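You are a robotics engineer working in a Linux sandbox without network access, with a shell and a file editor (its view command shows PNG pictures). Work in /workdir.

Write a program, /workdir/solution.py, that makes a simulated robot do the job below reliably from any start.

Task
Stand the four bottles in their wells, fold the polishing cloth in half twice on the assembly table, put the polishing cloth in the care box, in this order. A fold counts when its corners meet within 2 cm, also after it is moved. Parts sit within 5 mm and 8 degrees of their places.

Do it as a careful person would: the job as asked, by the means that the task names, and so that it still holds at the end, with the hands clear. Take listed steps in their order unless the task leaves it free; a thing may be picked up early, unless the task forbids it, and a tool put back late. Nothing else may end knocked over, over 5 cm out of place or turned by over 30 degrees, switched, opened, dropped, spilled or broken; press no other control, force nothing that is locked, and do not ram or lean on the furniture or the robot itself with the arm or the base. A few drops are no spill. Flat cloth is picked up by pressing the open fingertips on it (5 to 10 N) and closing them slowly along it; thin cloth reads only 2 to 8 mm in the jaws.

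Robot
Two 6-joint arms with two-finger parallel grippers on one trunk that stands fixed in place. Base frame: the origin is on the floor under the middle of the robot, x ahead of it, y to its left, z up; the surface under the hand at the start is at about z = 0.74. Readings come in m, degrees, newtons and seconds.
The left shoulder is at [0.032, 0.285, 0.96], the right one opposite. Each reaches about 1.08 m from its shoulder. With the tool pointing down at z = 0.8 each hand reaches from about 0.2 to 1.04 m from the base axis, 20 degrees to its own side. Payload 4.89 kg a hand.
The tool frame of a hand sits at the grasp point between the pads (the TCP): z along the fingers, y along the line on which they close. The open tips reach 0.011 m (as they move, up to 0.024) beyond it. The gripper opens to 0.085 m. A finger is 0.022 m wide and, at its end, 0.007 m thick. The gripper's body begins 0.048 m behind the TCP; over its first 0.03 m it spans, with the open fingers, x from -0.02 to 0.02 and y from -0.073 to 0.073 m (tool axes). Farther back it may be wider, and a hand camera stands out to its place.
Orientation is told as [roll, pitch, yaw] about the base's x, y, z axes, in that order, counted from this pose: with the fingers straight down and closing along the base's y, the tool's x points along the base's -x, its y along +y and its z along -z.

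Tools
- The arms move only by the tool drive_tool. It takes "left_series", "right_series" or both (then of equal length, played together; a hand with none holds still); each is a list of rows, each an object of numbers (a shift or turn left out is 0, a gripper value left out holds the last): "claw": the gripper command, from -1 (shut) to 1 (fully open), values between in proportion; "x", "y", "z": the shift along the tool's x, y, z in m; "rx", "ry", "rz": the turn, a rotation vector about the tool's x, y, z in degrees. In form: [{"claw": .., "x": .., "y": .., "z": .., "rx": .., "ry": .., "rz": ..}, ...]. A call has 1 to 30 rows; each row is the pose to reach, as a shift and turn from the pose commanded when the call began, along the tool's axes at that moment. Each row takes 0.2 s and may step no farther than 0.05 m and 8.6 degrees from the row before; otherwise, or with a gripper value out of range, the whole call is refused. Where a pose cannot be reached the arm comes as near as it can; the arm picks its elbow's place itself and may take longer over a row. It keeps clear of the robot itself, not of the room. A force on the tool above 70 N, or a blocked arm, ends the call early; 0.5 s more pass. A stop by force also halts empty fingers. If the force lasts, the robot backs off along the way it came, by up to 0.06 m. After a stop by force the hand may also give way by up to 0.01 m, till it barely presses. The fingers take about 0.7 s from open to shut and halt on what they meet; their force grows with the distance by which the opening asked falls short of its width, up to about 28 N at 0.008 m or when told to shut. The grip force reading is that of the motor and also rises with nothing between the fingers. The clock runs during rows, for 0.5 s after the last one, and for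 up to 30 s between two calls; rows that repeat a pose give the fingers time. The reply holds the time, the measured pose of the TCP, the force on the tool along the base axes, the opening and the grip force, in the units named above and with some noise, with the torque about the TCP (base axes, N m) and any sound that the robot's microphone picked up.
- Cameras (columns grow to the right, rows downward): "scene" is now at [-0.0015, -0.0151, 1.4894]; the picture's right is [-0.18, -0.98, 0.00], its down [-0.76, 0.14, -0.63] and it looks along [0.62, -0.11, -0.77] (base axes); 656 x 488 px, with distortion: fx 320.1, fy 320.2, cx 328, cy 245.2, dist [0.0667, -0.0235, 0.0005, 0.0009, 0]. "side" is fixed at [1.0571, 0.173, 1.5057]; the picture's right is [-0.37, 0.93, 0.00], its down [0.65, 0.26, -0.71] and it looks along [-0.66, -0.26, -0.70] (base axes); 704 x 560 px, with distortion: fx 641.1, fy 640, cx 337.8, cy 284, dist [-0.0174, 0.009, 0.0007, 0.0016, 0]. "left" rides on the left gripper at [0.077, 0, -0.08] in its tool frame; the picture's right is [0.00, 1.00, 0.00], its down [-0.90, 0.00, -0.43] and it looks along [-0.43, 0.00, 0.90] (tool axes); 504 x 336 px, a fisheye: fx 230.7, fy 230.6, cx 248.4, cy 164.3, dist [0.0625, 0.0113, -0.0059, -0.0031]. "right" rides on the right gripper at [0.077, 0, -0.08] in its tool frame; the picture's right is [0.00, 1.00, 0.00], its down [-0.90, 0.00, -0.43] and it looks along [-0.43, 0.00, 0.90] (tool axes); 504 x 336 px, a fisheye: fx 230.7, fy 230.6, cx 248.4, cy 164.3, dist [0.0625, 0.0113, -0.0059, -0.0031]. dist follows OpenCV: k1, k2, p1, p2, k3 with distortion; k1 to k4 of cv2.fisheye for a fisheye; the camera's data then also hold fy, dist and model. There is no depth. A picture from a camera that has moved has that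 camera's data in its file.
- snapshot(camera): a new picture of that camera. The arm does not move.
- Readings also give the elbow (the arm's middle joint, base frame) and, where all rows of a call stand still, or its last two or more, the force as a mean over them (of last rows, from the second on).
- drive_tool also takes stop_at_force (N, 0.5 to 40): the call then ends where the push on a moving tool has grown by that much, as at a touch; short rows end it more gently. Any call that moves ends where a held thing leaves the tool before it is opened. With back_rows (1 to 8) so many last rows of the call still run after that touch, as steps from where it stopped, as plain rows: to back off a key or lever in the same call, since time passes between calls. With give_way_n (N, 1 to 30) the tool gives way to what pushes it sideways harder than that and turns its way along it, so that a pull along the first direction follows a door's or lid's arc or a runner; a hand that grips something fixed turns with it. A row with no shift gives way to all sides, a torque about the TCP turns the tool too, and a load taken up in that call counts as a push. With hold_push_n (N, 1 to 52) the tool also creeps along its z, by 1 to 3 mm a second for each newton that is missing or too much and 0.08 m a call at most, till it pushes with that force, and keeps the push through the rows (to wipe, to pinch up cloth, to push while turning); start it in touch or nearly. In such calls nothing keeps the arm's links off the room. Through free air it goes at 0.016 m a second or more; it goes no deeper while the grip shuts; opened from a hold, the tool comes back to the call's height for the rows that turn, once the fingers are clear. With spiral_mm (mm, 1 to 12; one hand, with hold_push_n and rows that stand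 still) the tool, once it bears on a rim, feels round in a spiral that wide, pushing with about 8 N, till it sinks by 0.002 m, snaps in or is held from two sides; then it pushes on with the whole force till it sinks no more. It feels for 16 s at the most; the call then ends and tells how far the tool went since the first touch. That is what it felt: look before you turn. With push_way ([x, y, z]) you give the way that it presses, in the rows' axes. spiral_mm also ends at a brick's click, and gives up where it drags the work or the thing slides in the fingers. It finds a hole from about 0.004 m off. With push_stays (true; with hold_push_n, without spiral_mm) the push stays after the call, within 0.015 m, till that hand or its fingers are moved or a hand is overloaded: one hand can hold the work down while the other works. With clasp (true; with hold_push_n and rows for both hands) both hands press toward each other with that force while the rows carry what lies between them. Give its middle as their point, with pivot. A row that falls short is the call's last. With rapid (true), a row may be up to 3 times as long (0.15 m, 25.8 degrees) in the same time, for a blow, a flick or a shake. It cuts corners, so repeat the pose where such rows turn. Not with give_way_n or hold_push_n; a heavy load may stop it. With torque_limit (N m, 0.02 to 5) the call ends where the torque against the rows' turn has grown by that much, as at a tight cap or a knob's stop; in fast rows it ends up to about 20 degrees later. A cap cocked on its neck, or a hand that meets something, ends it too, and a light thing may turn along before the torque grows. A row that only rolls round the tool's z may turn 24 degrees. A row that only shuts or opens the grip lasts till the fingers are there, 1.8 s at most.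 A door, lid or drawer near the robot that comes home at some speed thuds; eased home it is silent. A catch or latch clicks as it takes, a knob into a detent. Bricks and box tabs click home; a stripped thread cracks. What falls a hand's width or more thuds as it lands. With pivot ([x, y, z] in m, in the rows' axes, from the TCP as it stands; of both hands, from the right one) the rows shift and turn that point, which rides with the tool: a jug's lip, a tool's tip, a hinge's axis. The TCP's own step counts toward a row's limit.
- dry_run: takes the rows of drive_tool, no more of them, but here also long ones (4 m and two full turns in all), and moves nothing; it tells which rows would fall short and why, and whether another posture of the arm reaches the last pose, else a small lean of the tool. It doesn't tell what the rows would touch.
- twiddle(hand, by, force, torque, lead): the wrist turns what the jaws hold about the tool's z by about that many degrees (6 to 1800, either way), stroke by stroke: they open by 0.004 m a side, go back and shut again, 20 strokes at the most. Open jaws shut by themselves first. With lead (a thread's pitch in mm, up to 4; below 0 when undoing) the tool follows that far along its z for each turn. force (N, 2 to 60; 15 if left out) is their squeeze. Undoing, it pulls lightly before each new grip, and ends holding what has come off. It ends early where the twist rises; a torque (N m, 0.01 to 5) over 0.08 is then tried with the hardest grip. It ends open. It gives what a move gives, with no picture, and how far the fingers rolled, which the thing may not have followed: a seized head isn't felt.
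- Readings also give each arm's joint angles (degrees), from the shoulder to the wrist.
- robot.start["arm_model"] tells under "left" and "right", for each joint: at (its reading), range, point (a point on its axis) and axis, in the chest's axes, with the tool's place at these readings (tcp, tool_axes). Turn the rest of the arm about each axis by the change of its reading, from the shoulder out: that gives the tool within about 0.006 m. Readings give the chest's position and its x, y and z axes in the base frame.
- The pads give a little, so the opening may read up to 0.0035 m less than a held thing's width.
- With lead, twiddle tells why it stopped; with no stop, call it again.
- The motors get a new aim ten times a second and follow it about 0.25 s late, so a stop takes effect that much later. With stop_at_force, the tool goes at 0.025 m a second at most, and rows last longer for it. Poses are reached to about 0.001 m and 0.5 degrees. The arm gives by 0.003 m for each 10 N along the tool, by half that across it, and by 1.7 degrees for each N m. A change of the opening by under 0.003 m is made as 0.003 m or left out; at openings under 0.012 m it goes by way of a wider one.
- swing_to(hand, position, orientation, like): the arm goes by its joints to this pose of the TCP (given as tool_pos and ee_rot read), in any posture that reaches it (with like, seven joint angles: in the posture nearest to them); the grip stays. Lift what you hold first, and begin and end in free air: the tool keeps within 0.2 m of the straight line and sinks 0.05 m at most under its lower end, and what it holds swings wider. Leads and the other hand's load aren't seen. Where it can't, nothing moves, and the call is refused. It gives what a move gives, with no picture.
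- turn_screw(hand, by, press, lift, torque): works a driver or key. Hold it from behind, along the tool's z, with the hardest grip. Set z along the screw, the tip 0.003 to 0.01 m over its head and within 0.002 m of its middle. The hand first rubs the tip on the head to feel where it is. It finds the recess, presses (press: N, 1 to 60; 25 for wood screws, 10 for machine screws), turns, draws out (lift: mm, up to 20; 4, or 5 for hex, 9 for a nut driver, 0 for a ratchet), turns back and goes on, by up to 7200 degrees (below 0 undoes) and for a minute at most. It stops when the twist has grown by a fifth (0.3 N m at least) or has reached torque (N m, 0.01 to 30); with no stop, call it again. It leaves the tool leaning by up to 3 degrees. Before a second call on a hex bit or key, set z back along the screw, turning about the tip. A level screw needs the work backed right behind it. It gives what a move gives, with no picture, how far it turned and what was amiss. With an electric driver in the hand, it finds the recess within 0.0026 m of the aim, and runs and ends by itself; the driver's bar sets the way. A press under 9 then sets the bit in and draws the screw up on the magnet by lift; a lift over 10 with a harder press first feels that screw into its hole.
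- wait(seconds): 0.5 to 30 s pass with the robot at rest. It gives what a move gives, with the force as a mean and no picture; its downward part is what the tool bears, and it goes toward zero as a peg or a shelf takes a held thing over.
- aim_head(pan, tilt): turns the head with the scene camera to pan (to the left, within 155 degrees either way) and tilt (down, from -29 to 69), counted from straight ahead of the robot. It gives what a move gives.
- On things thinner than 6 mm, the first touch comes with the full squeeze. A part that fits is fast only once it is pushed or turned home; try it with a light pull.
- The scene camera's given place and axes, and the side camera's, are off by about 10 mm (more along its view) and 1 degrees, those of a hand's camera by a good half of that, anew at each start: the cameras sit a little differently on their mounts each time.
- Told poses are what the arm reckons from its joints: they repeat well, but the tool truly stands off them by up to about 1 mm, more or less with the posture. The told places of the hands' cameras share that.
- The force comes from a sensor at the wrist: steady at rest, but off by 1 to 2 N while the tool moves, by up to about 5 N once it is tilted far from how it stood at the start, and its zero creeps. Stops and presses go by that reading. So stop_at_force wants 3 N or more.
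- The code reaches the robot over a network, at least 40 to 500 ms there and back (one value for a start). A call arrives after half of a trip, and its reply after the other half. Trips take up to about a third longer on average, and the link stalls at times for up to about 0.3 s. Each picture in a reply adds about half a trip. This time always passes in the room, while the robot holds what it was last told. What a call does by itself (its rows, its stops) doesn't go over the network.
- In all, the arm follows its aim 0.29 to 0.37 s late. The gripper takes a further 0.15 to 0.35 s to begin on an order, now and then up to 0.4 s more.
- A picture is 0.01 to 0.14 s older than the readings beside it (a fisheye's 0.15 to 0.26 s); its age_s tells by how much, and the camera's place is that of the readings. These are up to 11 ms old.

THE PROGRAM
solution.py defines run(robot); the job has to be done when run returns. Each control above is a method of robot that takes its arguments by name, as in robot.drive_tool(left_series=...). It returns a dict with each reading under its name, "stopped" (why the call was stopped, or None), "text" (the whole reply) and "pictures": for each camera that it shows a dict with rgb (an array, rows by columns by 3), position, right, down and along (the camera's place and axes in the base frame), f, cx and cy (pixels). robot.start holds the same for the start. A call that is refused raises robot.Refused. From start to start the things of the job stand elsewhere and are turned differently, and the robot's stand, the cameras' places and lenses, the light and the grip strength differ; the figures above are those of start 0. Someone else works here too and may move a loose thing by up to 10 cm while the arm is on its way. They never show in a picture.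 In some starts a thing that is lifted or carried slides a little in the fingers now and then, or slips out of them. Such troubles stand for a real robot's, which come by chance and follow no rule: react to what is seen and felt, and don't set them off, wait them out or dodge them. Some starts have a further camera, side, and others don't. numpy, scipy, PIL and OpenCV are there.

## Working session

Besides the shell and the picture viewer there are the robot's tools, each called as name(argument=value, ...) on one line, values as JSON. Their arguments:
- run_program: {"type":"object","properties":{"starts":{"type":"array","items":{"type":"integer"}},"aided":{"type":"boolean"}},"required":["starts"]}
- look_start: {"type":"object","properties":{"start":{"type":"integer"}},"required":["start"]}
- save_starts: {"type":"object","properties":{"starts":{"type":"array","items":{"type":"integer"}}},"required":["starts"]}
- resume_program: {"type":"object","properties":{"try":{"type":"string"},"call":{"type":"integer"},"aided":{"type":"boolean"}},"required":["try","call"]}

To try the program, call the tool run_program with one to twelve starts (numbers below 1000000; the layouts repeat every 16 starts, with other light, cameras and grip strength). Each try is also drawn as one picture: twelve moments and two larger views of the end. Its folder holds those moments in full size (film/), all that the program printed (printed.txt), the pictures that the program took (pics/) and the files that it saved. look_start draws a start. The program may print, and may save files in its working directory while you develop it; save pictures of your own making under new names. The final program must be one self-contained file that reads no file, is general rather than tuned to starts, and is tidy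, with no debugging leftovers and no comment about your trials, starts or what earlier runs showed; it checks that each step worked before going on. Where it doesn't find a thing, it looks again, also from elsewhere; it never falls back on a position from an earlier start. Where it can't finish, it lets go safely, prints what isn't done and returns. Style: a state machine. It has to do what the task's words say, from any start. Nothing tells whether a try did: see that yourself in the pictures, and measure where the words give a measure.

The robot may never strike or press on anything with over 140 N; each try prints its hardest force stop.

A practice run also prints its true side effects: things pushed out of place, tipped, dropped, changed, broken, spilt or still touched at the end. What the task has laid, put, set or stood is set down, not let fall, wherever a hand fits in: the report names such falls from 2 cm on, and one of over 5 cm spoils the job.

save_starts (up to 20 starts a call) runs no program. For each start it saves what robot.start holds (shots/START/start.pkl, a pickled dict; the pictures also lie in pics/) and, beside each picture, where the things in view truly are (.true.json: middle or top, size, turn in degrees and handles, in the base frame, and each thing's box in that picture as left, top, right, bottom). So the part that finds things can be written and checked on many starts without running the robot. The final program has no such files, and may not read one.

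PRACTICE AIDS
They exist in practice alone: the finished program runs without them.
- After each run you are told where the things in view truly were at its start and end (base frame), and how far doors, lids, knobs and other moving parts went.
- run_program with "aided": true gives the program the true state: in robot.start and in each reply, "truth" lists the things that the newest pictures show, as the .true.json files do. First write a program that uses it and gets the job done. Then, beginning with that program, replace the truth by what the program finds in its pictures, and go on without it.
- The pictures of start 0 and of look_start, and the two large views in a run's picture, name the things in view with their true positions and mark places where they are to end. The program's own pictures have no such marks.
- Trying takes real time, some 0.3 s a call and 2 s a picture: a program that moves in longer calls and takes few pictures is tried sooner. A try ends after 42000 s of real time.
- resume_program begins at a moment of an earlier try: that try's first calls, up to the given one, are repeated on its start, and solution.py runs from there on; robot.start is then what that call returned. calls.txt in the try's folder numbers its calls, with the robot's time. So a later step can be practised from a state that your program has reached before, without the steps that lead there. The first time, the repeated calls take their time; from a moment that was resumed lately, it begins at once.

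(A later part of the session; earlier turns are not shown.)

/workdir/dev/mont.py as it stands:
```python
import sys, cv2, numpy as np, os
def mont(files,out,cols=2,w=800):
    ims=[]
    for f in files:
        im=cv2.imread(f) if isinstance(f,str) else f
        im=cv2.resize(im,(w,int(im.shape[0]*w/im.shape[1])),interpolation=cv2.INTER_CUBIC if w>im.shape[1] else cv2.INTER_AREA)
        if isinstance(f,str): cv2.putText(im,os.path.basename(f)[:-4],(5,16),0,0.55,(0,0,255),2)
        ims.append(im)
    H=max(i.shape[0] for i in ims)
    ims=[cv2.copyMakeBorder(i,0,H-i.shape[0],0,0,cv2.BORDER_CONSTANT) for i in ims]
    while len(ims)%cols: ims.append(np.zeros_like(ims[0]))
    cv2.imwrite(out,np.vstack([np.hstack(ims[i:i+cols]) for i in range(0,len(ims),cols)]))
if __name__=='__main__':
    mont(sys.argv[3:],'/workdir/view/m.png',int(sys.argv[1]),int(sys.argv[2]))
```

```bash
cd /workdir; python3 dev/mont.py 4 480 runs/013_start{17,19,20,21,22,23,26,27,28,29,30,31}/a_right.png
```

```text
(no output)
```

View /workdir/view/m.png

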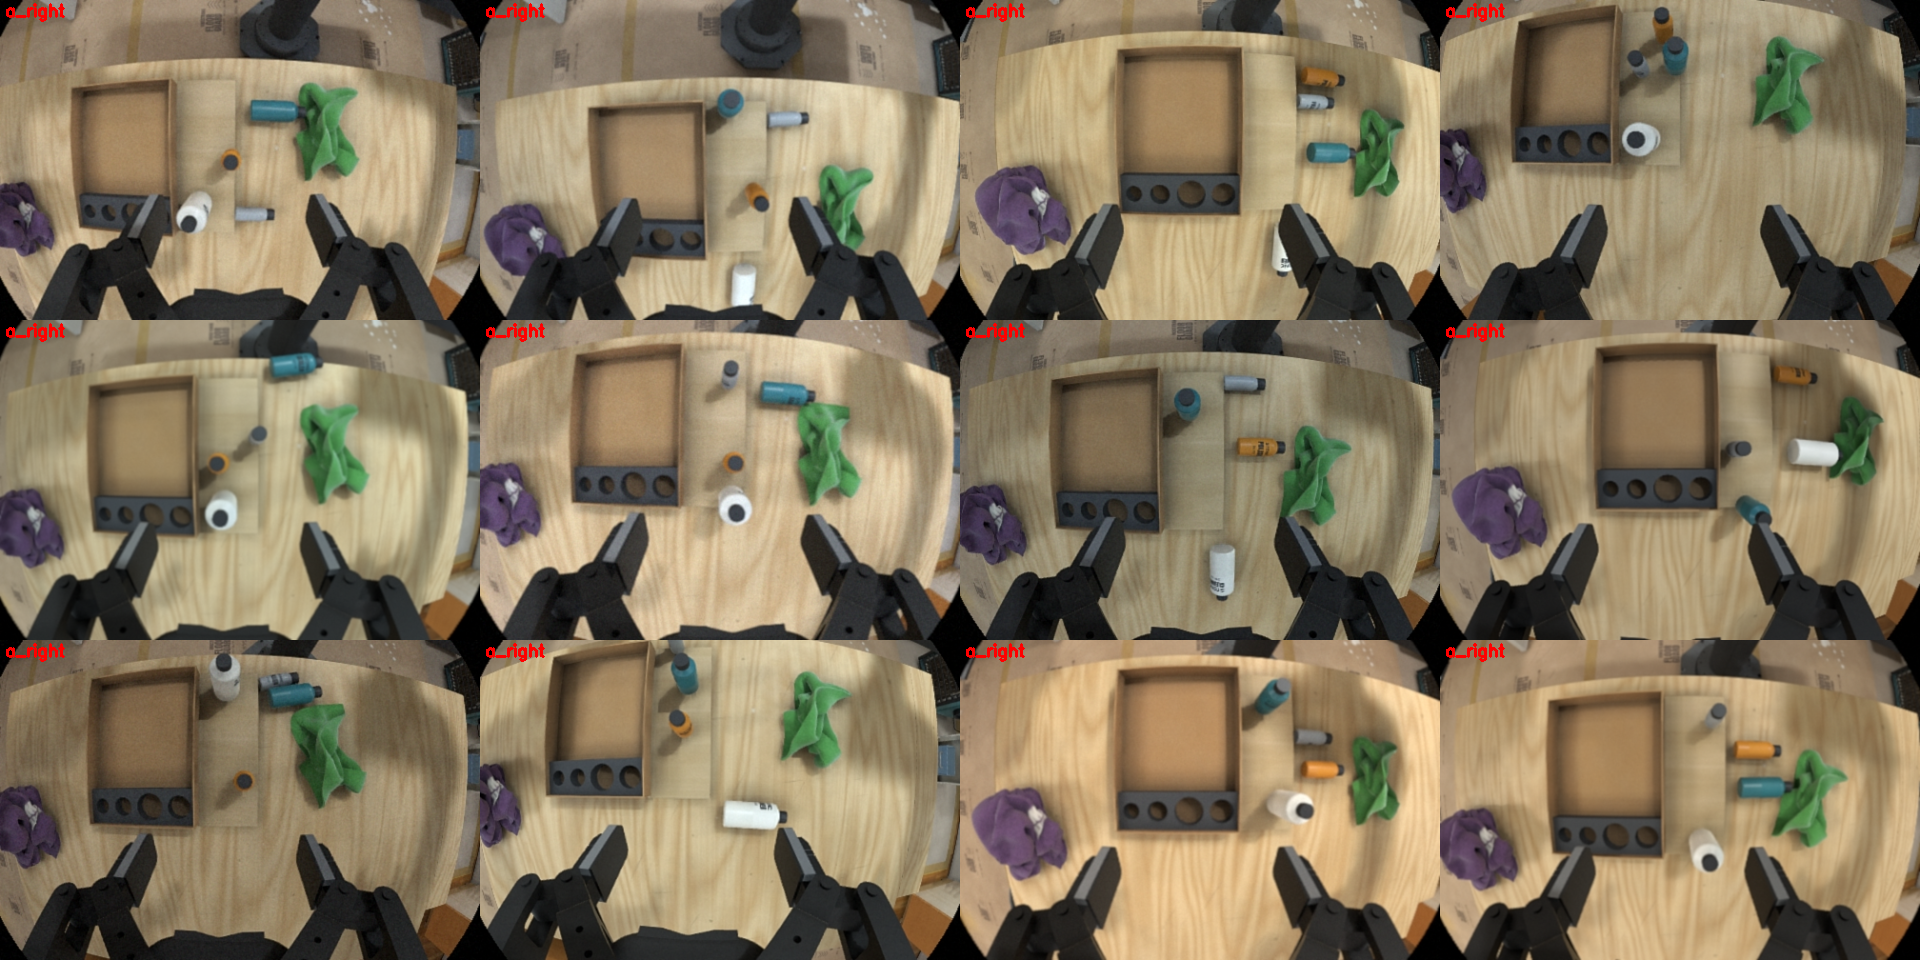

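```bash
mkdir -p /workdir/src; cd /workdir; cat > src/10_geometry.py <<'E'
import math

import cv2
import numpy as np
from scipy import ndimage
from scipy.optimize import least_squares
from scipy.spatial.transform import Rotation

TABLE = 0.74
UP = np.array([0.0, 0.0, 1.0])
TOOL_DOWN = np.diag([-1.0, 1.0, -1.0])
OPEN = 0.085


# ---------------------------------------------------------------- geometry

def unit(v):
    v = np.asarray(v, float)
    return v / max(np.linalg.norm(v), 1e-12)


def at(xy, z):
    return np.array([xy[0], xy[1], z], float)


def heading(degrees):
    return np.array([math.cos(math.radians(degrees)), math.sin(math.radians(degrees)), 0.0])


def bearing(v):
    return math.degrees(math.atan2(v[1], v[0]))


def wrap(degrees):
    return (degrees + 180.0) % 360.0 - 180.0


def turn(axis, degrees):
    return Rotation.from_rotvec(unit(axis) * math.radians(degrees)).as_matrix()


def turn_onto(a, b):
    """The least turn that takes the direction a to the direction b."""
    return turn(np.cross(a, b) + 1e-12, angle(a, b))


def angle(a, b):
    return math.degrees(math.acos(np.clip(unit(a) @ unit(b), -1.0, 1.0)))


def angle_between_frames(a, b):
    return math.degrees(Rotation.from_matrix(a.T @ b).magnitude())


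def rpy(roll=0.0, pitch=0.0, yaw=0.0):
    return Rotation.from_euler("xyz", [roll, pitch, yaw], degrees=True).as_matrix() @ TOOL_DOWN


def to_rpy(frame):
    return Rotation.from_matrix(frame @ TOOL_DOWN).as_euler("xyz", degrees=True)


def frame_about(z):
    """Right-handed axes, as columns, whose third one is z."""
    z = unit(z)
    x = unit(np.cross([0.0, 1.0, 0.0] if abs(z[1]) < 0.8 else [1.0, 0.0, 0.0], z))
    return np.column_stack([x, np.cross(z, x), z])


def tip_reach(width):
    """How far the fingertips reach beyond the TCP at this opening."""
    return math.sqrt(0.057 ** 2 - (width / 2 - 0.006) ** 2) - 0.033


def sample(image, uv, outside=0.0):
    uv = np.asarray(uv, np.float32)
    flat = uv.reshape(-1, 2)
    rows = -(-len(flat) // 1024)
    grid = np.zeros((rows * 1024, 2), np.float32)
    grid[:len(flat)] = flat
    out = cv2.remap(image, grid.reshape(rows, 1024, 2), None, cv2.INTER_LINEAR,
                    borderValue=(outside,) * 4)
    return out.reshape((rows * 1024,) + image.shape[2:])[:len(flat)].reshape(uv.shape[:-1] + image.shape[2:])


class Lens:
    """A placed camera: where points fall in its picture, and the rays of its pixels."""

    def __init__(self, picture, fix=None):
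        u, _, vt = np.linalg.svd(np.column_stack([picture["right"], picture["down"], picture["along"]]))
        self.told_axes, self.told_place = u @ vt, np.array(picture["position"], float)
        self.focal = np.array([picture["f"], picture.get("fy", picture["f"])])
        self.centre = np.array([picture["cx"], picture["cy"]])
        self.dist = np.array(picture.get("dist", np.zeros(5)), float)
        self.fisheye = picture.get("model") == "fisheye"
        self.size = picture["rgb"].shape[1::-1]
        self.correct(np.zeros(6) if fix is None else fix)

    def correct(self, fix):
        """Apply a mount error: a shift (m) and a turn (rad) in the camera's own axes."""
        self.place = self.told_place + self.told_axes @ fix[:3]
        self.axes = self.told_axes @ Rotation.from_rotvec(fix[3:]).as_matrix()

    def _bend(self, theta):
        k, t2 = self.dist, theta * theta
        return theta * (1 + t2 * (k[0] + t2 * (k[1] + t2 * (k[2] + t2 * k[3]))))

    def project(self, points):
        c = (np.asarray(points, float) - self.place) @ self.axes
        off = np.maximum(np.hypot(c[..., 0], c[..., 1]), 1e-9)
        theta = np.arctan2(off, c[..., 2])
        limit = 1.35 if self.fisheye else 1.05
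        if self.fisheye:
            radius = self._bend(np.minimum(theta, limit))
        else:
            r, k = np.tan(np.minimum(theta, limit)), self.dist
            radius = r * (1 + r * r * (k[0] + r * r * (k[1] + r * r * k[4])))
        radius = np.where(theta > limit, radius + 10 * (theta - limit) + 1, radius)
        return c[..., :2] * (radius / off)[..., None] * self.focal + self.centre

    def rays(self, uv):
        xy = (np.asarray(uv, float) - self.centre) / self.focal
        radius = np.maximum(np.hypot(xy[..., 0], xy[..., 1]), 1e-9)
        grid = np.linspace(0, 1.35 if self.fisheye else 1.05, 400)
        if self.fisheye:
            table = self._bend(grid)
        else:
            r, k = np.tan(grid), self.dist
            table = np.maximum.accumulate(r * (1 + r * r * (k[0] + r * r * (k[1] + r * r * k[4]))))
        theta = np.interp(radius, table, grid)
        c = np.concatenate([xy * (np.sin(theta) / radius)[..., None], np.cos(theta)[..., None]], -1)
        return c @ self.axes.T

    def on_level(self, uv, z):
        d = self.rays(uv)
        return self.place + d * ((z - self.place[2]) / np.minimum(d[..., 2], -0.02))[..., None]


class Grid:
    """A level map: rows run along the base's x, columns along its y."""

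    def __init__(self, centre, half, cell):
        half = np.broadcast_to(half, 2)
        self.origin, self.cell = np.asarray(centre[:2], float) - half, cell
        self.shape = tuple(int(round(2 * h / cell)) + 1 for h in half)

    def points(self, z):
        i, j = np.indices(self.shape)
        return np.stack([self.origin[0] + i * self.cell, self.origin[1] + j * self.cell, np.full(self.shape, z)], -1)

    def xy(self, uv):
        return self.origin + np.asarray(uv, float)[..., ::-1] * self.cell

    def uv(self, xy):
        return ((np.asarray(xy, float)[..., :2] - self.origin) / self.cell)[..., ::-1]
E
cat > dev/data.py <<'E'
import pickle,glob,sys,os,numpy as np,cv2
sys.path.insert(0,'/workdir/dev')
from mont import mont
np.set_printoptions(precision=4,suppress=True,linewidth=220)
def lib():
    ns={}
    src=''.join(open(f).read()+'\n\n' for f in sorted(glob.glob('/workdir/src/*.py')))
    open('/tmp/sol_lib.py','w').write(src)
    sys.path.insert(0,'/tmp'); sys.dont_write_bytecode=True
    import sol_lib; return sol_lib
STARTS=[17,20,21,22,23,26,27,28,29,30,31]
def load(s,n): return pickle.load(open(f'/workdir/runs/013_start{s}/{n}.pkl','rb'))
def tr(t,name,key='centre'):
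    for x in t:
        if x['name'].startswith(name) and key in x: return x
def show(ims,cols=2,w=800): mont(ims,'/workdir/view/m.png',cols,w)
E
python3 - <<'E'
import sys; sys.path.insert(0,'/workdir/dev')
from data import *
S=lib(); ims=[]
for s in (17,26):
  for n in ('b_right','c_right','d_right'):
    p,t,l=load(s,n); L=S.Lens(p); c=np.array(tr(t,'care box')['centre'])+[0.116,0,0]
    g=S.Grid(c,(0.05,0.13),0.0005); im=S.sample(p['rgb'],L.project(g.points(0.785)))
    ims.append(np.clip(im.astype(float)*2.2,0,255).astype(np.uint8)[...,::-1].copy())
for s in (17,29):
    p,t,l=load(s,'a_left'); im=p['rgb'][170:,::1]; ims.append((255*(im/255.)**0.55).astype(np.uint8)[...,::-1].copy())
show([ims[i] for i in (0,3,1,4,2,5,6,7)],2,900)
E
```

```text
(no output)
```

View /workdir/view/m.png

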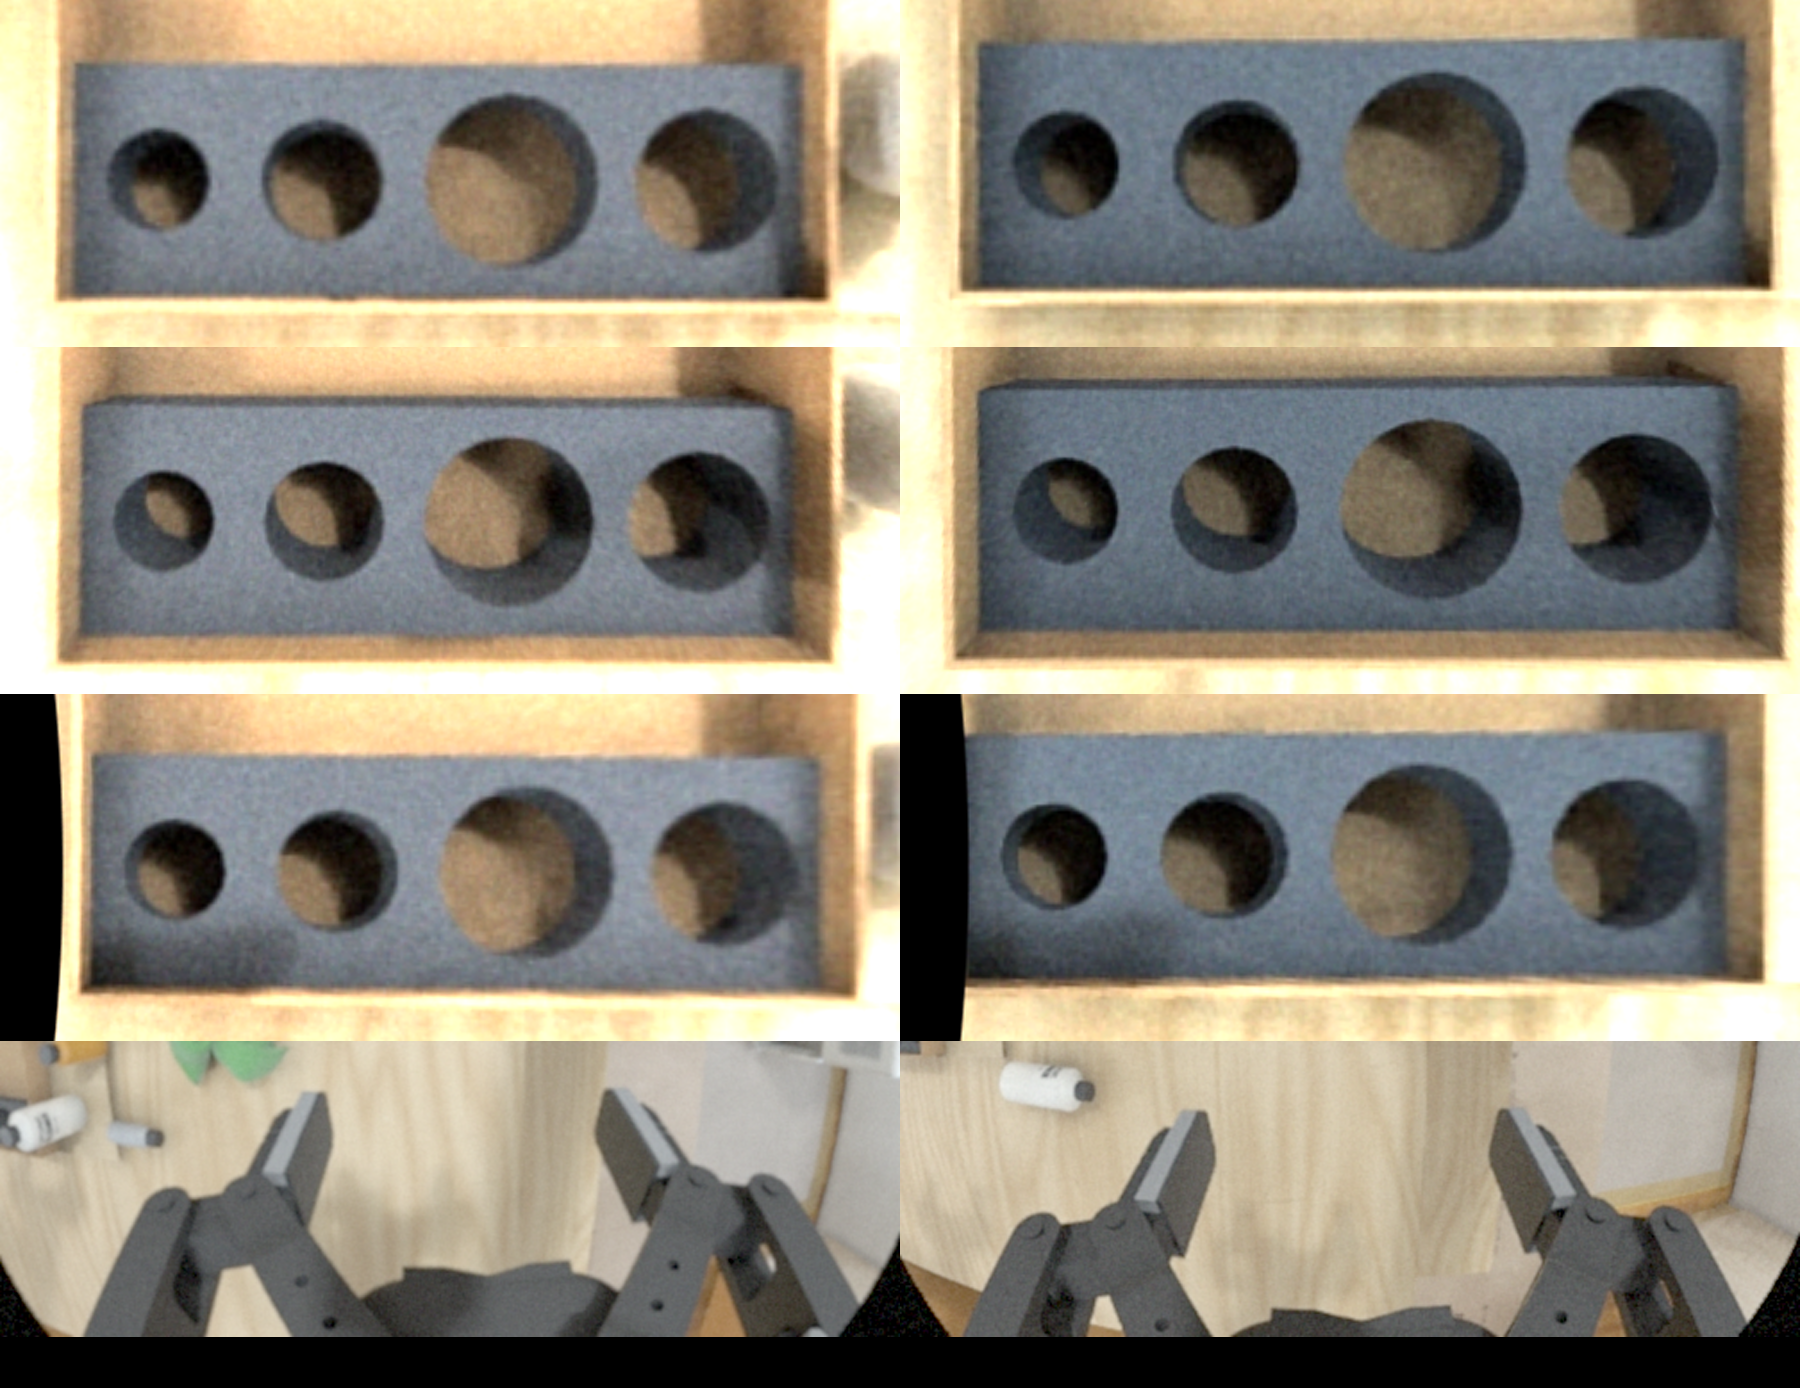

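```bash
cd /workdir; cat > dev/wellba.py <<'E'
import sys; sys.path.insert(0,'/workdir/dev')
from data import *
from scipy.optimize import least_squares
from scipy import ndimage
S=lib()
OFF=np.array([-0.086,-0.038,0.019,0.076]); RAD=np.array([0.0152,0.018,0.026,0.0215])
def rim(L,img,c,r,z,span):
    a=np.radians(np.arange(0,360,6)); d=np.stack([np.cos(a),np.sin(a)],-1)
    rr=r+np.arange(-span,span,0.0002)
    P=c+rr[None,:,None]*d[:,None]; P=np.concatenate([P,np.full(P.shape[:2]+(1,),z)],-1)
    v=S.sample(img,L.project(P)); g=ndimage.gaussian_filter(v,(0.7,3),order=(0,1),mode=('wrap','nearest'))
    k=g.argmax(1); st=g.max(1)
    return L.project(P[np.arange(len(a)),k]),st
out={}
for s in STARTS:
    obs=[]
    for n in ('b_right','c_right','d_right'):
        p,t,l=load(s,n); L=S.Lens(p); c0=np.array(tr(t,'care box')['centre'])[:2]+[0.116,0]
        f=p['rgb'].astype(np.float32); img=f[...,2]+0.3*f[...,1]-0.6*f[...,0]
        g=S.Grid(c0,(0.055,0.13),0.001); im=S.sample(img,L.project(g.points(0.782)))
        im=cv2.GaussianBlur(im,(0,0),1)
        best=None
        for sc in (0.94,0.97,1,1.03,1.06):
            T=np.zeros((71,231),np.float32); yy,xx=np.indices(T.shape)
            for o,r in zip(OFF,RAD):
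                d=np.hypot((yy-35)*0.001,(xx-115)*0.001-o*sc)-r*sc
                T+=np.where(abs(d)<0.004,np.sign(d),0)
            m=cv2.matchTemplate(im,T,cv2.TM_CCORR); i=np.unravel_index(m.argmax(),m.shape)
            if best is None or m.max()>best[0]: best=(m.max(),sc,g.xy([i[1]+115,i[0]+35]))
        for k,(o,r) in enumerate(zip(OFF,RAD)):
            c=best[2]+[0,o*best[1]]; r=r*best[1]
            for span in (0.004,0.002,0.0015):
                uv,st=rim(L,img,c,r,0.782,span); q=L.on_level(uv,0.782)[:,:2]
                x=least_squares(lambda x:(np.hypot(*(q-x[:2]).T)-x[2]),[*c,r],loss='cauchy',f_scale=0.0004).x; c,r=x[:2],x[2]
            obs.append((L,k,uv))
    def res(x):
        o=[x[:3]/0.005*0.3,x[3:6]/0.01*0.3]
        for L,k,uv in obs:
            L.correct(x[:6]); q=L.on_level(uv,x[6])[:,:2]; w=x[7+3*k:10+3*k]
            o.append((np.hypot(*(q-w[:2]).T)-w[2])/0.001)
        return np.concatenate(o)
    x0=np.r_[np.zeros(6),0.782,np.array([[*(c0+[0,o]),r] for o,r in zip(OFF,RAD)]).ravel()]
    r=least_squares(res,x0,loss='soft_l1',f_scale=0.4,x_scale=0.001); x=r.x
    W=x[7:].reshape(4,3)-[*c0,0]
    print(s,'t',x[:3]*1000,'r',np.degrees(x[3:6]).round(2),'z %.4f'%x[6],'res %.2f'%np.median(abs(r.fun)),'x',(W[:,0]*1000).round(1),'y',(W[:,1]*1000).round(1),'d',(W[:,2]*2000).round(1))
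    out[s]=x
pickle.dump(out,open('/tmp/ba.pkl','wb'))
E
python3 dev/wellba.py
```

```text
17 t [ -1.6947  -0.3235 -10.3684] r [ 0.04  0.84 -0.09] z 0.7822 res 0.12 x [-0.  -0.  -0.1 -0.2] y [-85.9 -36.   22.   82.1] d [30.7 36.8 52.8 43.8]
20 t [-2.5399 -3.5044  5.5223] r [-0.73  0.06  0.17] z 0.7838 res 0.10 x [-0.3 -0.1  0.   0.2] y [-85.9 -36.1  21.8  81.7] d [30.8 36.8 52.8 43.8]
21 t [-2.2475 -3.0515  2.9558] r [ 0.03 -0.73  0.33] z 0.7834 res 0.11 x [-1.3 -0.7 -0.1  0.5] y [-85.9 -35.9  22.1  82. ] d [30.9 36.9 52.9 43.9]
22 t [ 3.5872 -5.2569 -5.6392] r [-0.22  0.74  0.01] z 0.7825 res 0.12 x [ 0.6  0.2 -0.4 -0.9] y [-85.6 -36.   21.8  81.7] d [30.1 36.3 52.4 43.4]
23 t [-5.5298  0.9346  3.533 ] r [-0.23  0.22 -0.66] z 0.7815 res 0.13 x [-0.2 -0.1 -0.1 -0.1] y [-85.5 -35.5  22.5  82.6] d [30.4 36.7 52.7 43.6]
26 t [-0.4385  0.1227 -2.4518] r [-0.43 -0.41 -0.12] z 0.7837 res 0.10 x [-1.  -1.3 -1.6 -1.8] y [-85.5 -35.3  23.1  83.5] d [31.1 37.2 53.2 44.2]
27 t [ 1.3031 -5.3525  2.5145] r [-0.8   0.51 -0.1 ] z 0.7817 res 0.10 x [-0.4 -0.6 -1.1 -1.4] y [-86.2 -36.2  21.9  82. ] d [30.7 36.9 52.9 43.8]
28 t [ 5.5857 -0.7977 -9.2729] r [-0.6   0.45  0.04] z 0.7848 res 0.12 x [0.2 0.2 0.2 0.2] y [-85.3 -35.5  22.2  81.9] d [30.8 36.8 52.8 43.8]
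29 t [ 8.1452  4.2059 -2.3034] r [-0.73  0.63 -0.45] z 0.7839 res 0.10 x [0.2 0.5 0.8 1.2] y [-85.8 -36.1  21.6  81.3] d [30.7 36.8 52.6 43.7]
30 t [-1.2671 -5.3618  4.4381] r [-0.17  0.58  0.03] z 0.7816 res 0.12 x [-0.5 -0.5 -0.6 -0.7] y [-85.5 -35.8  22.   81.9] d [30.3 36.5 52.4 43.4]
31 t [ 3.8041 -4.7604  0.5863] r [-0.19  0.27  0.04] z 0.7838 res 0.10 x [0.6 0.5 0.3 0.1] y [-85.2 -35.4  22.5  82.4] d [30.4 36.5 52.5 43.5]
```

```bash
cd /workdir; python3 - <<'E'
import sys; sys.path.insert(0,'/workdir/dev')
from data import *
S=lib(); ims=[]; BA=pickle.load(open('/tmp/ba.pkl','rb'))
for s in (17,29,21):
    p,t,l=load(s,'b_right'); L=S.Lens(p,BA[s][:6]); P=np.array(l['right_tool_pos']); R=S.rpy(*l['right_ee_rot']); w=l['right_gripper_width']
    im=(255*(p['rgb']/255.)**0.55).astype(np.uint8)[...,::-1]; k=4
    im=cv2.resize(im,None,fx=k,fy=k,interpolation=cv2.INTER_CUBIC)
    h=w/2; e=S.tip_reach(w)
    for sg in(1,-1):
        for a,b in [((.011,h+.007,e),(.011,h,e)),((.011,h,e),(-.011,h,e)),((-.011,h,e),(-.011,h,e-.0375)),((.011,h,e),(.011,h,e-.0375)),((.011,h+.007,e),(.011,h+.007,e-.0375))]:
            q=np.linspace(a,b,12)*[1,sg,1]; uv=(L.project(q@R.T+P)+0.5)*k-0.5
            for u in uv: cv2.circle(im,tuple(int(round(v)) for v in u),2,(0,0,255),-1)
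    ims.append(im[180*k:,20*k:480*k].copy()); print(w)
show(ims,1,1600)
E
```

```text
0.0853
0.0853
0.085
```

View /workdir/view/m.png

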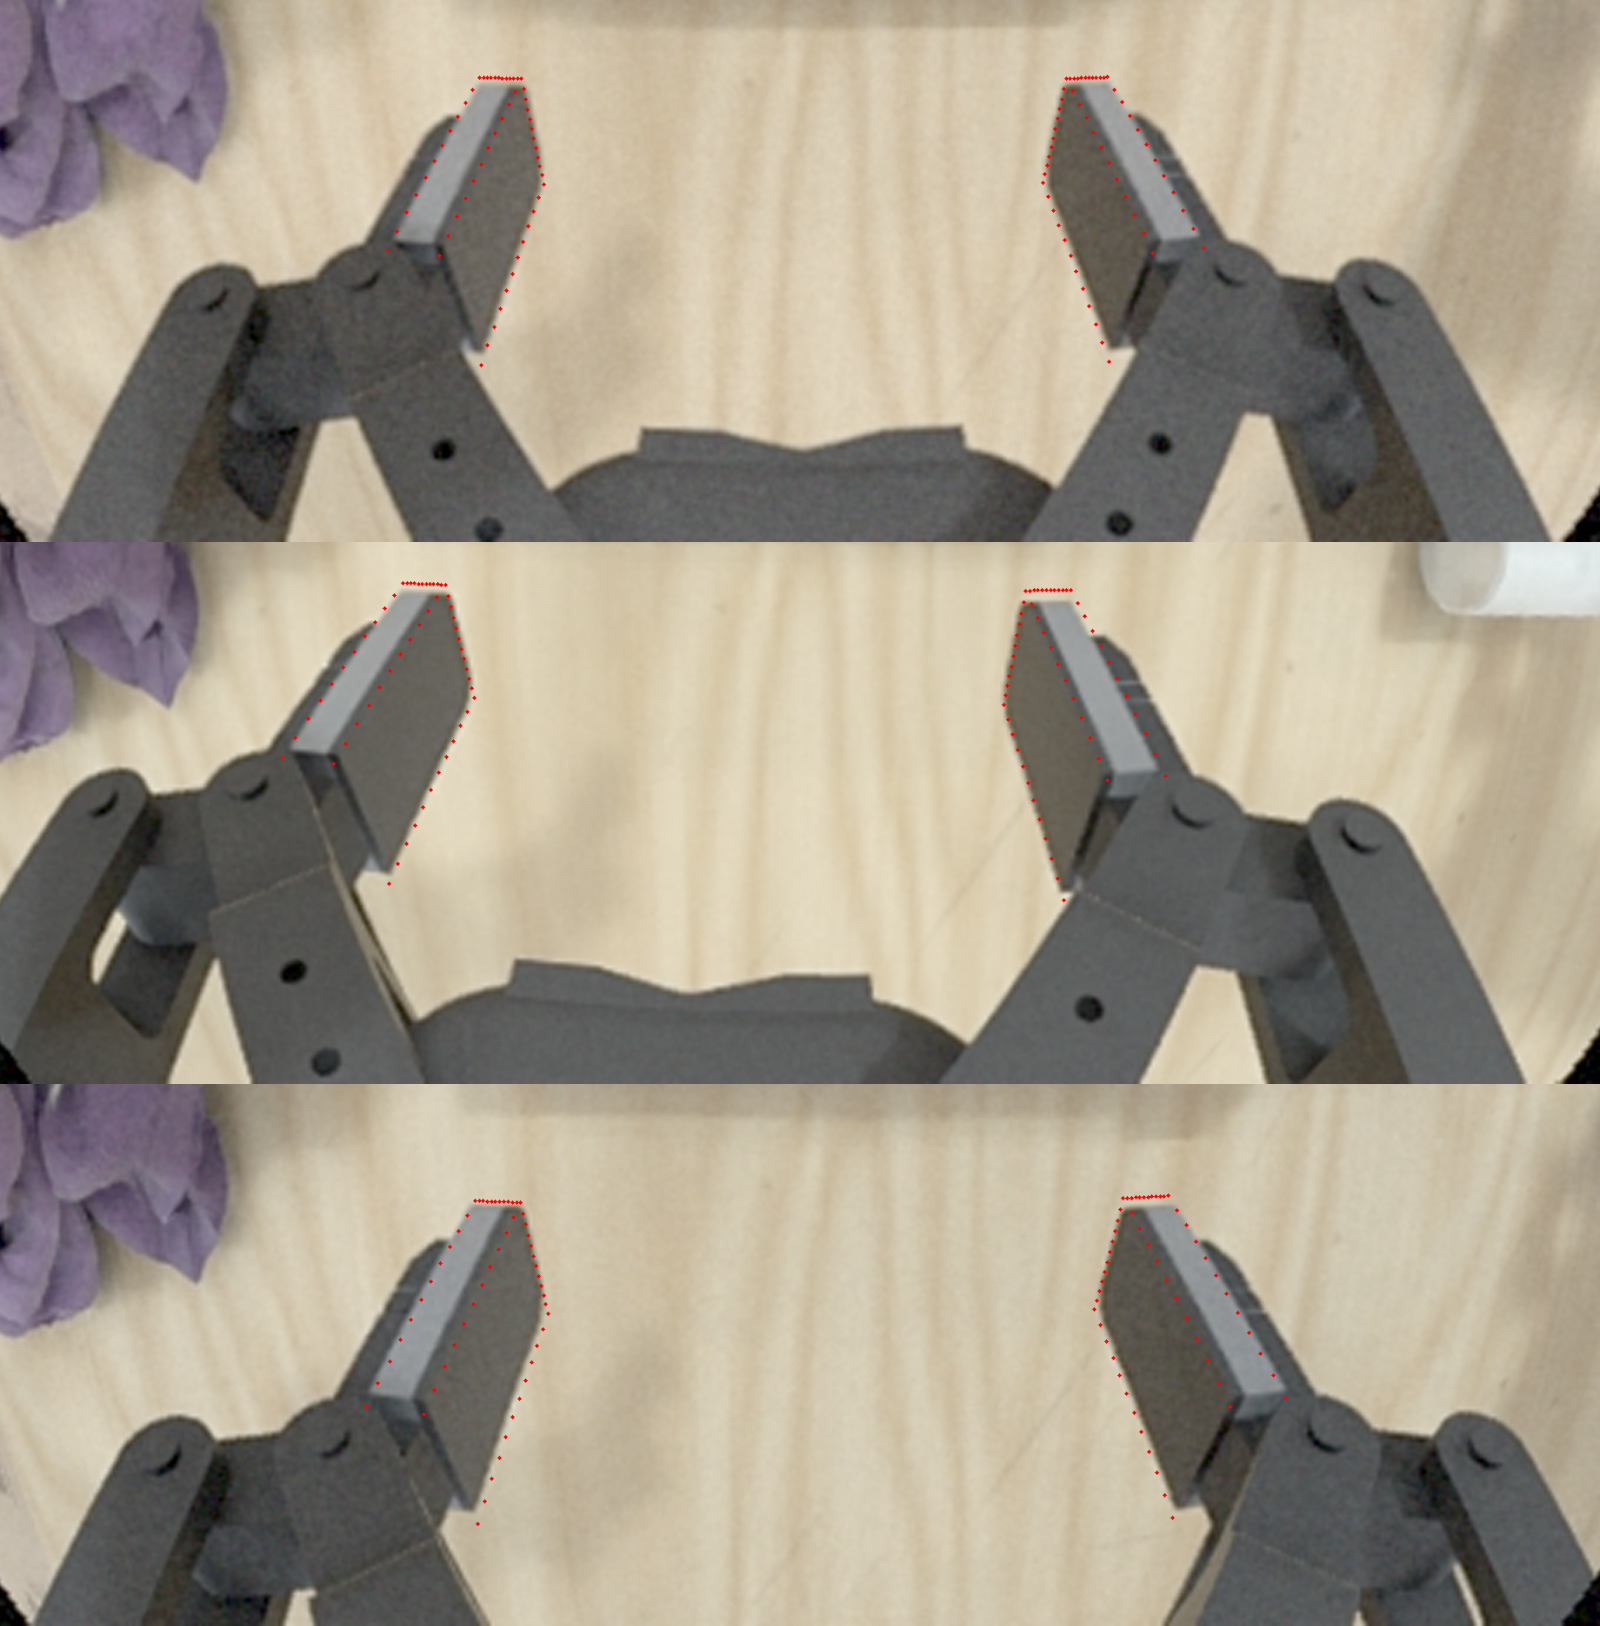

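```bash
cd /workdir; cat > dev/fingerba.py <<'E'
import sys; sys.path.insert(0,'/workdir/dev')
from data import *
from scipy.optimize import least_squares
from scipy import ndimage
S=lib(); BA=pickle.load(open('/tmp/ba.pkl','rb'))
def toolview(p,l,h):
    P=np.array(l[h+'_tool_pos']); R=S.rpy(*l[h+'_ee_rot']); q=dict(p)
    q['position']=np.array([0.0768,0,-0.0806]); a=S.unit([-0.4307,0,0.9025]); q['along']=a; q['right']=np.array([0,1.,0]); q['down']=np.cross(a,q['right'])
    return q
p,t,l=load(17,'b_right'); L=S.Lens(toolview(p,l,'right'),BA[17][:6])
def back(X,Y,x):
    d=L.rays(np.array([20+X*460/1600,180+Y*460/1600])); q=L.place+d*(x-L.place[0])/d[0]; return q*[1,-1,1]
h=0.0425
seg=[((.011,h+.0055,.010),(.011,h+.001,.010)),((.009,h,.010),(-.009,h,.010)),((-.011,h,.007),(-.011,h,-.022)),
     (back(70,500,.0135),back(160,312,.0135)),(back(268,287,.008),back(308,280,.008)),(back(650,428,.014),back(715,431,.014)),(back(730,434,.014),back(790,450,.014))]
seg=np.array(seg,float); print(seg)
def pts(seg,n=10):
    f=np.linspace(0,1,n)[None,:,None]; q=seg[:,:1]*(1-f)+seg[:,1:]*f; d=np.broadcast_to(seg[:,1:]-seg[:,:1],q.shape)
    q=q.reshape(-1,3); d=d.reshape(-1,3)
    return np.vstack([q,q*[1,-1,1]]),np.vstack([d,d*[1,-1,1]]),np.r_[np.ones(len(q)),-np.ones(len(q))]
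def normals(L,q,d,sg):
    uv=L.project(q); t=L.project(q+d*0.01)-uv; t/=np.linalg.norm(t,axis=1)[:,None]
    return uv,np.stack([-t[:,1],t[:,0]],1)*sg[:,None]
def edges(L,g,seg,span):
    q,d,sg=pts(seg); uv,n=normals(L,q,d,sg); r=np.arange(-span-1,span+1.01,0.25)
    prof=S.sample(g,uv[:,None]+r[None,:,None]*n[:,None],np.nan); gr=ndimage.gaussian_filter1d(prof,3,order=1,mode='nearest')
    ok=np.isfinite(gr).all(1); gr=np.nan_to_num(gr); k=gr.argmax(1); ok&=(k>1)&(k<len(r)-2)&(gr.max(1)>2)
    k=np.clip(k,1,len(r)-2); i=np.arange(len(k)); a,b,c=gr[i,k-1],gr[i,k],gr[i,k+1]
    off=r[k]+0.25*0.5*(a-c)/np.minimum(a-2*b+c,-1e-6)
    return uv+off[:,None]*n,n,ok
def coarse(L,g,seg):
    q,d,sg=pts(seg); uv,n=normals(L,q,d,sg); gs=cv2.GaussianBlur(g,(0,0),1.5)
    a=np.arange(-0.016,0.0161,0.001); T=np.stack(np.meshgrid(a,a,a[::2]),-1).reshape(-1,3)
    U=L.project(q[None]-(T@L.axes.T)[:,None])
    sc=np.nan_to_num(np.clip(S.sample(gs,U+3*n,np.nan)-S.sample(gs,U-3*n,np.nan),-40,60)).sum(1)
    return np.r_[T[sc.argmax()],0,0,0]
V=[]
for s in STARTS:
    for hnd in('left','right'):
        for nm in ('a_','b_'):
            p,t,l=load(s,nm+hnd); V.append((s,hnd,S.Lens(toolview(p,l,hnd)),p['rgb'][...,0].astype(np.float32)))
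keys=sorted({v[:2] for v in V}); X={}
sig=np.array([.0045]*3+[.009]*3)
def solo(L,g,seg):
    L.correct(np.zeros(6)); x=coarse(L,g,seg); q,d,sg=pts(seg)
    for span in(5,3,2):
        L.correct(x); e,n,ok=edges(L,g,seg,span)
        def f(x): L.correct(x); return np.r_[((L.project(q)-e)*n).sum(1)[ok],x/sig*0.5]
        r=least_squares(f,x,loss='soft_l1',f_scale=0.4,x_scale=0.001); x=r.x
    return x,np.median(abs(r.fun)),ok.sum()
for s,hnd,L,g in V: X[s,hnd]=solo(L,g,seg)[0]
seg0=seg.copy()
for it in range(3):
    O=[]
    for s,hnd,L,g in V: L.correct(X[s,hnd]); O.append(edges(L,g,seg,3))
    def f(z):
        sg_=z[:seg.size].reshape(seg.shape); q,d,_=pts(sg_); xs=dict(zip(keys,z[seg.size:].reshape(-1,6))); o=[((sg_-seg0)/np.array([.0004]*3+[.004]*4)[:,None,None]).ravel()]
        for (s,hnd,L,g),(e,n,ok) in zip(V,O):
            L.correct(xs[s,hnd]); o.append(((L.project(q)-e)*n).sum(1)[ok])
        for k in keys: o.append((xs[k]-BA[k[0]][:6])/np.array([.0005]*3+[.002]*3) if k[1]=='right' else xs[k]/sig*0.5)
        return np.concatenate(o)
    r=least_squares(f,np.r_[seg.ravel(),np.concatenate([X[k] for k in keys])],loss='soft_l1',f_scale=0.4,x_scale=0.001,max_nfev=12)
    seg=r.x[:seg.size].reshape(seg.shape); X=dict(zip(keys,r.x[seg.size:].reshape(-1,6))); print(np.median(abs(r.fun)))
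print((seg*1000).round(2).tolist()); pickle.dump(seg,open('/tmp/seg.pkl','wb'))
for s,hnd,L,g in V:
    x,m,n=solo(L,g,seg); ref=BA[s][:6] if hnd=='right' else np.zeros(6)
    if hnd=='right' or s<21: print(s,hnd,((x-ref)[:3]*1000).round(1),np.degrees((x-ref)[3:]).round(2),'%.2f'%m,n)
E
time python3 dev/fingerba.py
```

```text
[[[ 0.011   0.048   0.01  ]
  [ 0.011   0.0435  0.01  ]]

 [[ 0.009   0.0425  0.01  ]
  [-0.009   0.0425  0.01  ]]

 [[-0.011   0.0425  0.007 ]
  [-0.011   0.0425 -0.022 ]]

 [[ 0.0135  0.0689 -0.0682]
  [ 0.0135  0.0723 -0.0436]]

 [[ 0.008   0.0649 -0.033 ]
  [ 0.008   0.06   -0.031 ]]

 [[ 0.014   0.0138 -0.0498]
  [ 0.014   0.0078 -0.0499]]

 [[ 0.014   0.0065 -0.0502]
  [ 0.014   0.0011 -0.0518]]]
0.11804691870617591
0.11398605624710403
0.1116345394702496
[[[10.58, 48.01, 9.28], [10.57, 43.51, 8.97]], [[9.0, 42.34, 10.71], [-9.0, 42.4, 10.37]], [[-10.31, 42.61, 7.0], [-10.23, 42.58, -22.0]], [[12.89, 70.12, -68.43], [12.71, 73.32, -43.78]], [[7.86, 65.1, -32.52], [8.09, 60.02, -30.84]], [[11.16, 13.76, -48.24], [11.16, 7.84, -48.23]], [[11.11, 6.22, -48.65], [11.01, 0.79, -50.05]]]
17 left [-8.3  2.6 -9.4] [-0.44  0.72  0.4 ] 0.16 139
17 left [-8.6  2.6 -9.5] [-0.42  0.85  0.34] 0.14 136
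17 right [ 0.6  0.3 -0.1] [ 0.04 -0.29  0.13] 0.09 126
17 right [ 0.3  0.3 -0. ] [ 0.04 -0.15  0.07] 0.09 140
20 left [2.3 3.2 2.5] [-0.08 -0.29 -0.06] 0.11 135
20 left [2.3 3.3 2.5] [-0.06 -0.29 -0.05] 0.11 135
20 right [ 0.3 -0.3  0.2] [ 0.05 -0.12 -0.17] 0.12 91
20 right [ 0.3 -0.2  0.1] [ 0.12 -0.13 -0.17] 0.11 91
21 right [-1.3  0.   0.6] [ 0.14  0.38 -0.58] 0.10 93
21 right [-1.   0.   0.6] [ 0.14  0.29 -0.52] 0.10 93
22 right [ 1.   0.8 -0.9] [ 0.07 -0.46  0.42] 0.08 124
22 right [ 1.1  0.7 -0.9] [ 0.06 -0.5   0.45] 0.09 138
23 right [ 0.3  1.2 -1.3] [ 0.11 -0.17 -0.14] 0.10 135
23 right [ 0.4  1.2 -1.3] [ 0.17 -0.2  -0.11] 0.11 135
26 right [-0.4 -0.9  2.3] [0.17 0.02 0.29] 0.11 122
26 right [-0.4 -1.2  2.5] [-0.16  0.03  0.25] 0.11 135
27 right [ 0.6  0.9 -1.1] [ 0.11 -0.27  0.31] 0.12 85
27 right [ 0.6  1.  -1.2] [ 0.19 -0.28  0.32] 0.13 94
28 right [ 0.1 -0.7  0.4] [-0.16 -0.12 -0.12] 0.10 135
28 right [-0.  -0.8  0.5] [-0.23 -0.06 -0.15] 0.11 140
29 right [-0.4 -0.6 -0.3] [-0.1   0.07 -0.23] 0.12 138
29 right [-0.3 -0.6 -0.3] [-0.1   0.06 -0.22] 0.11 138
30 right [ 0.2  0.8 -1.5] [ 0.11 -0.15 -0.02] 0.10 92
30 right [ 0.5  0.8 -1.5] [ 0.1  -0.25  0.02] 0.10 93
31 right [ 0.1 -1.4  0.5] [-0.36 -0.12  0.13] 0.10 81
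31 right [ 0.6 -1.3  0.5] [-0.3  -0.26  0.23] 0.10 94
real	0m40.124s
user	0m39.733s
sys	0m7.029s
```

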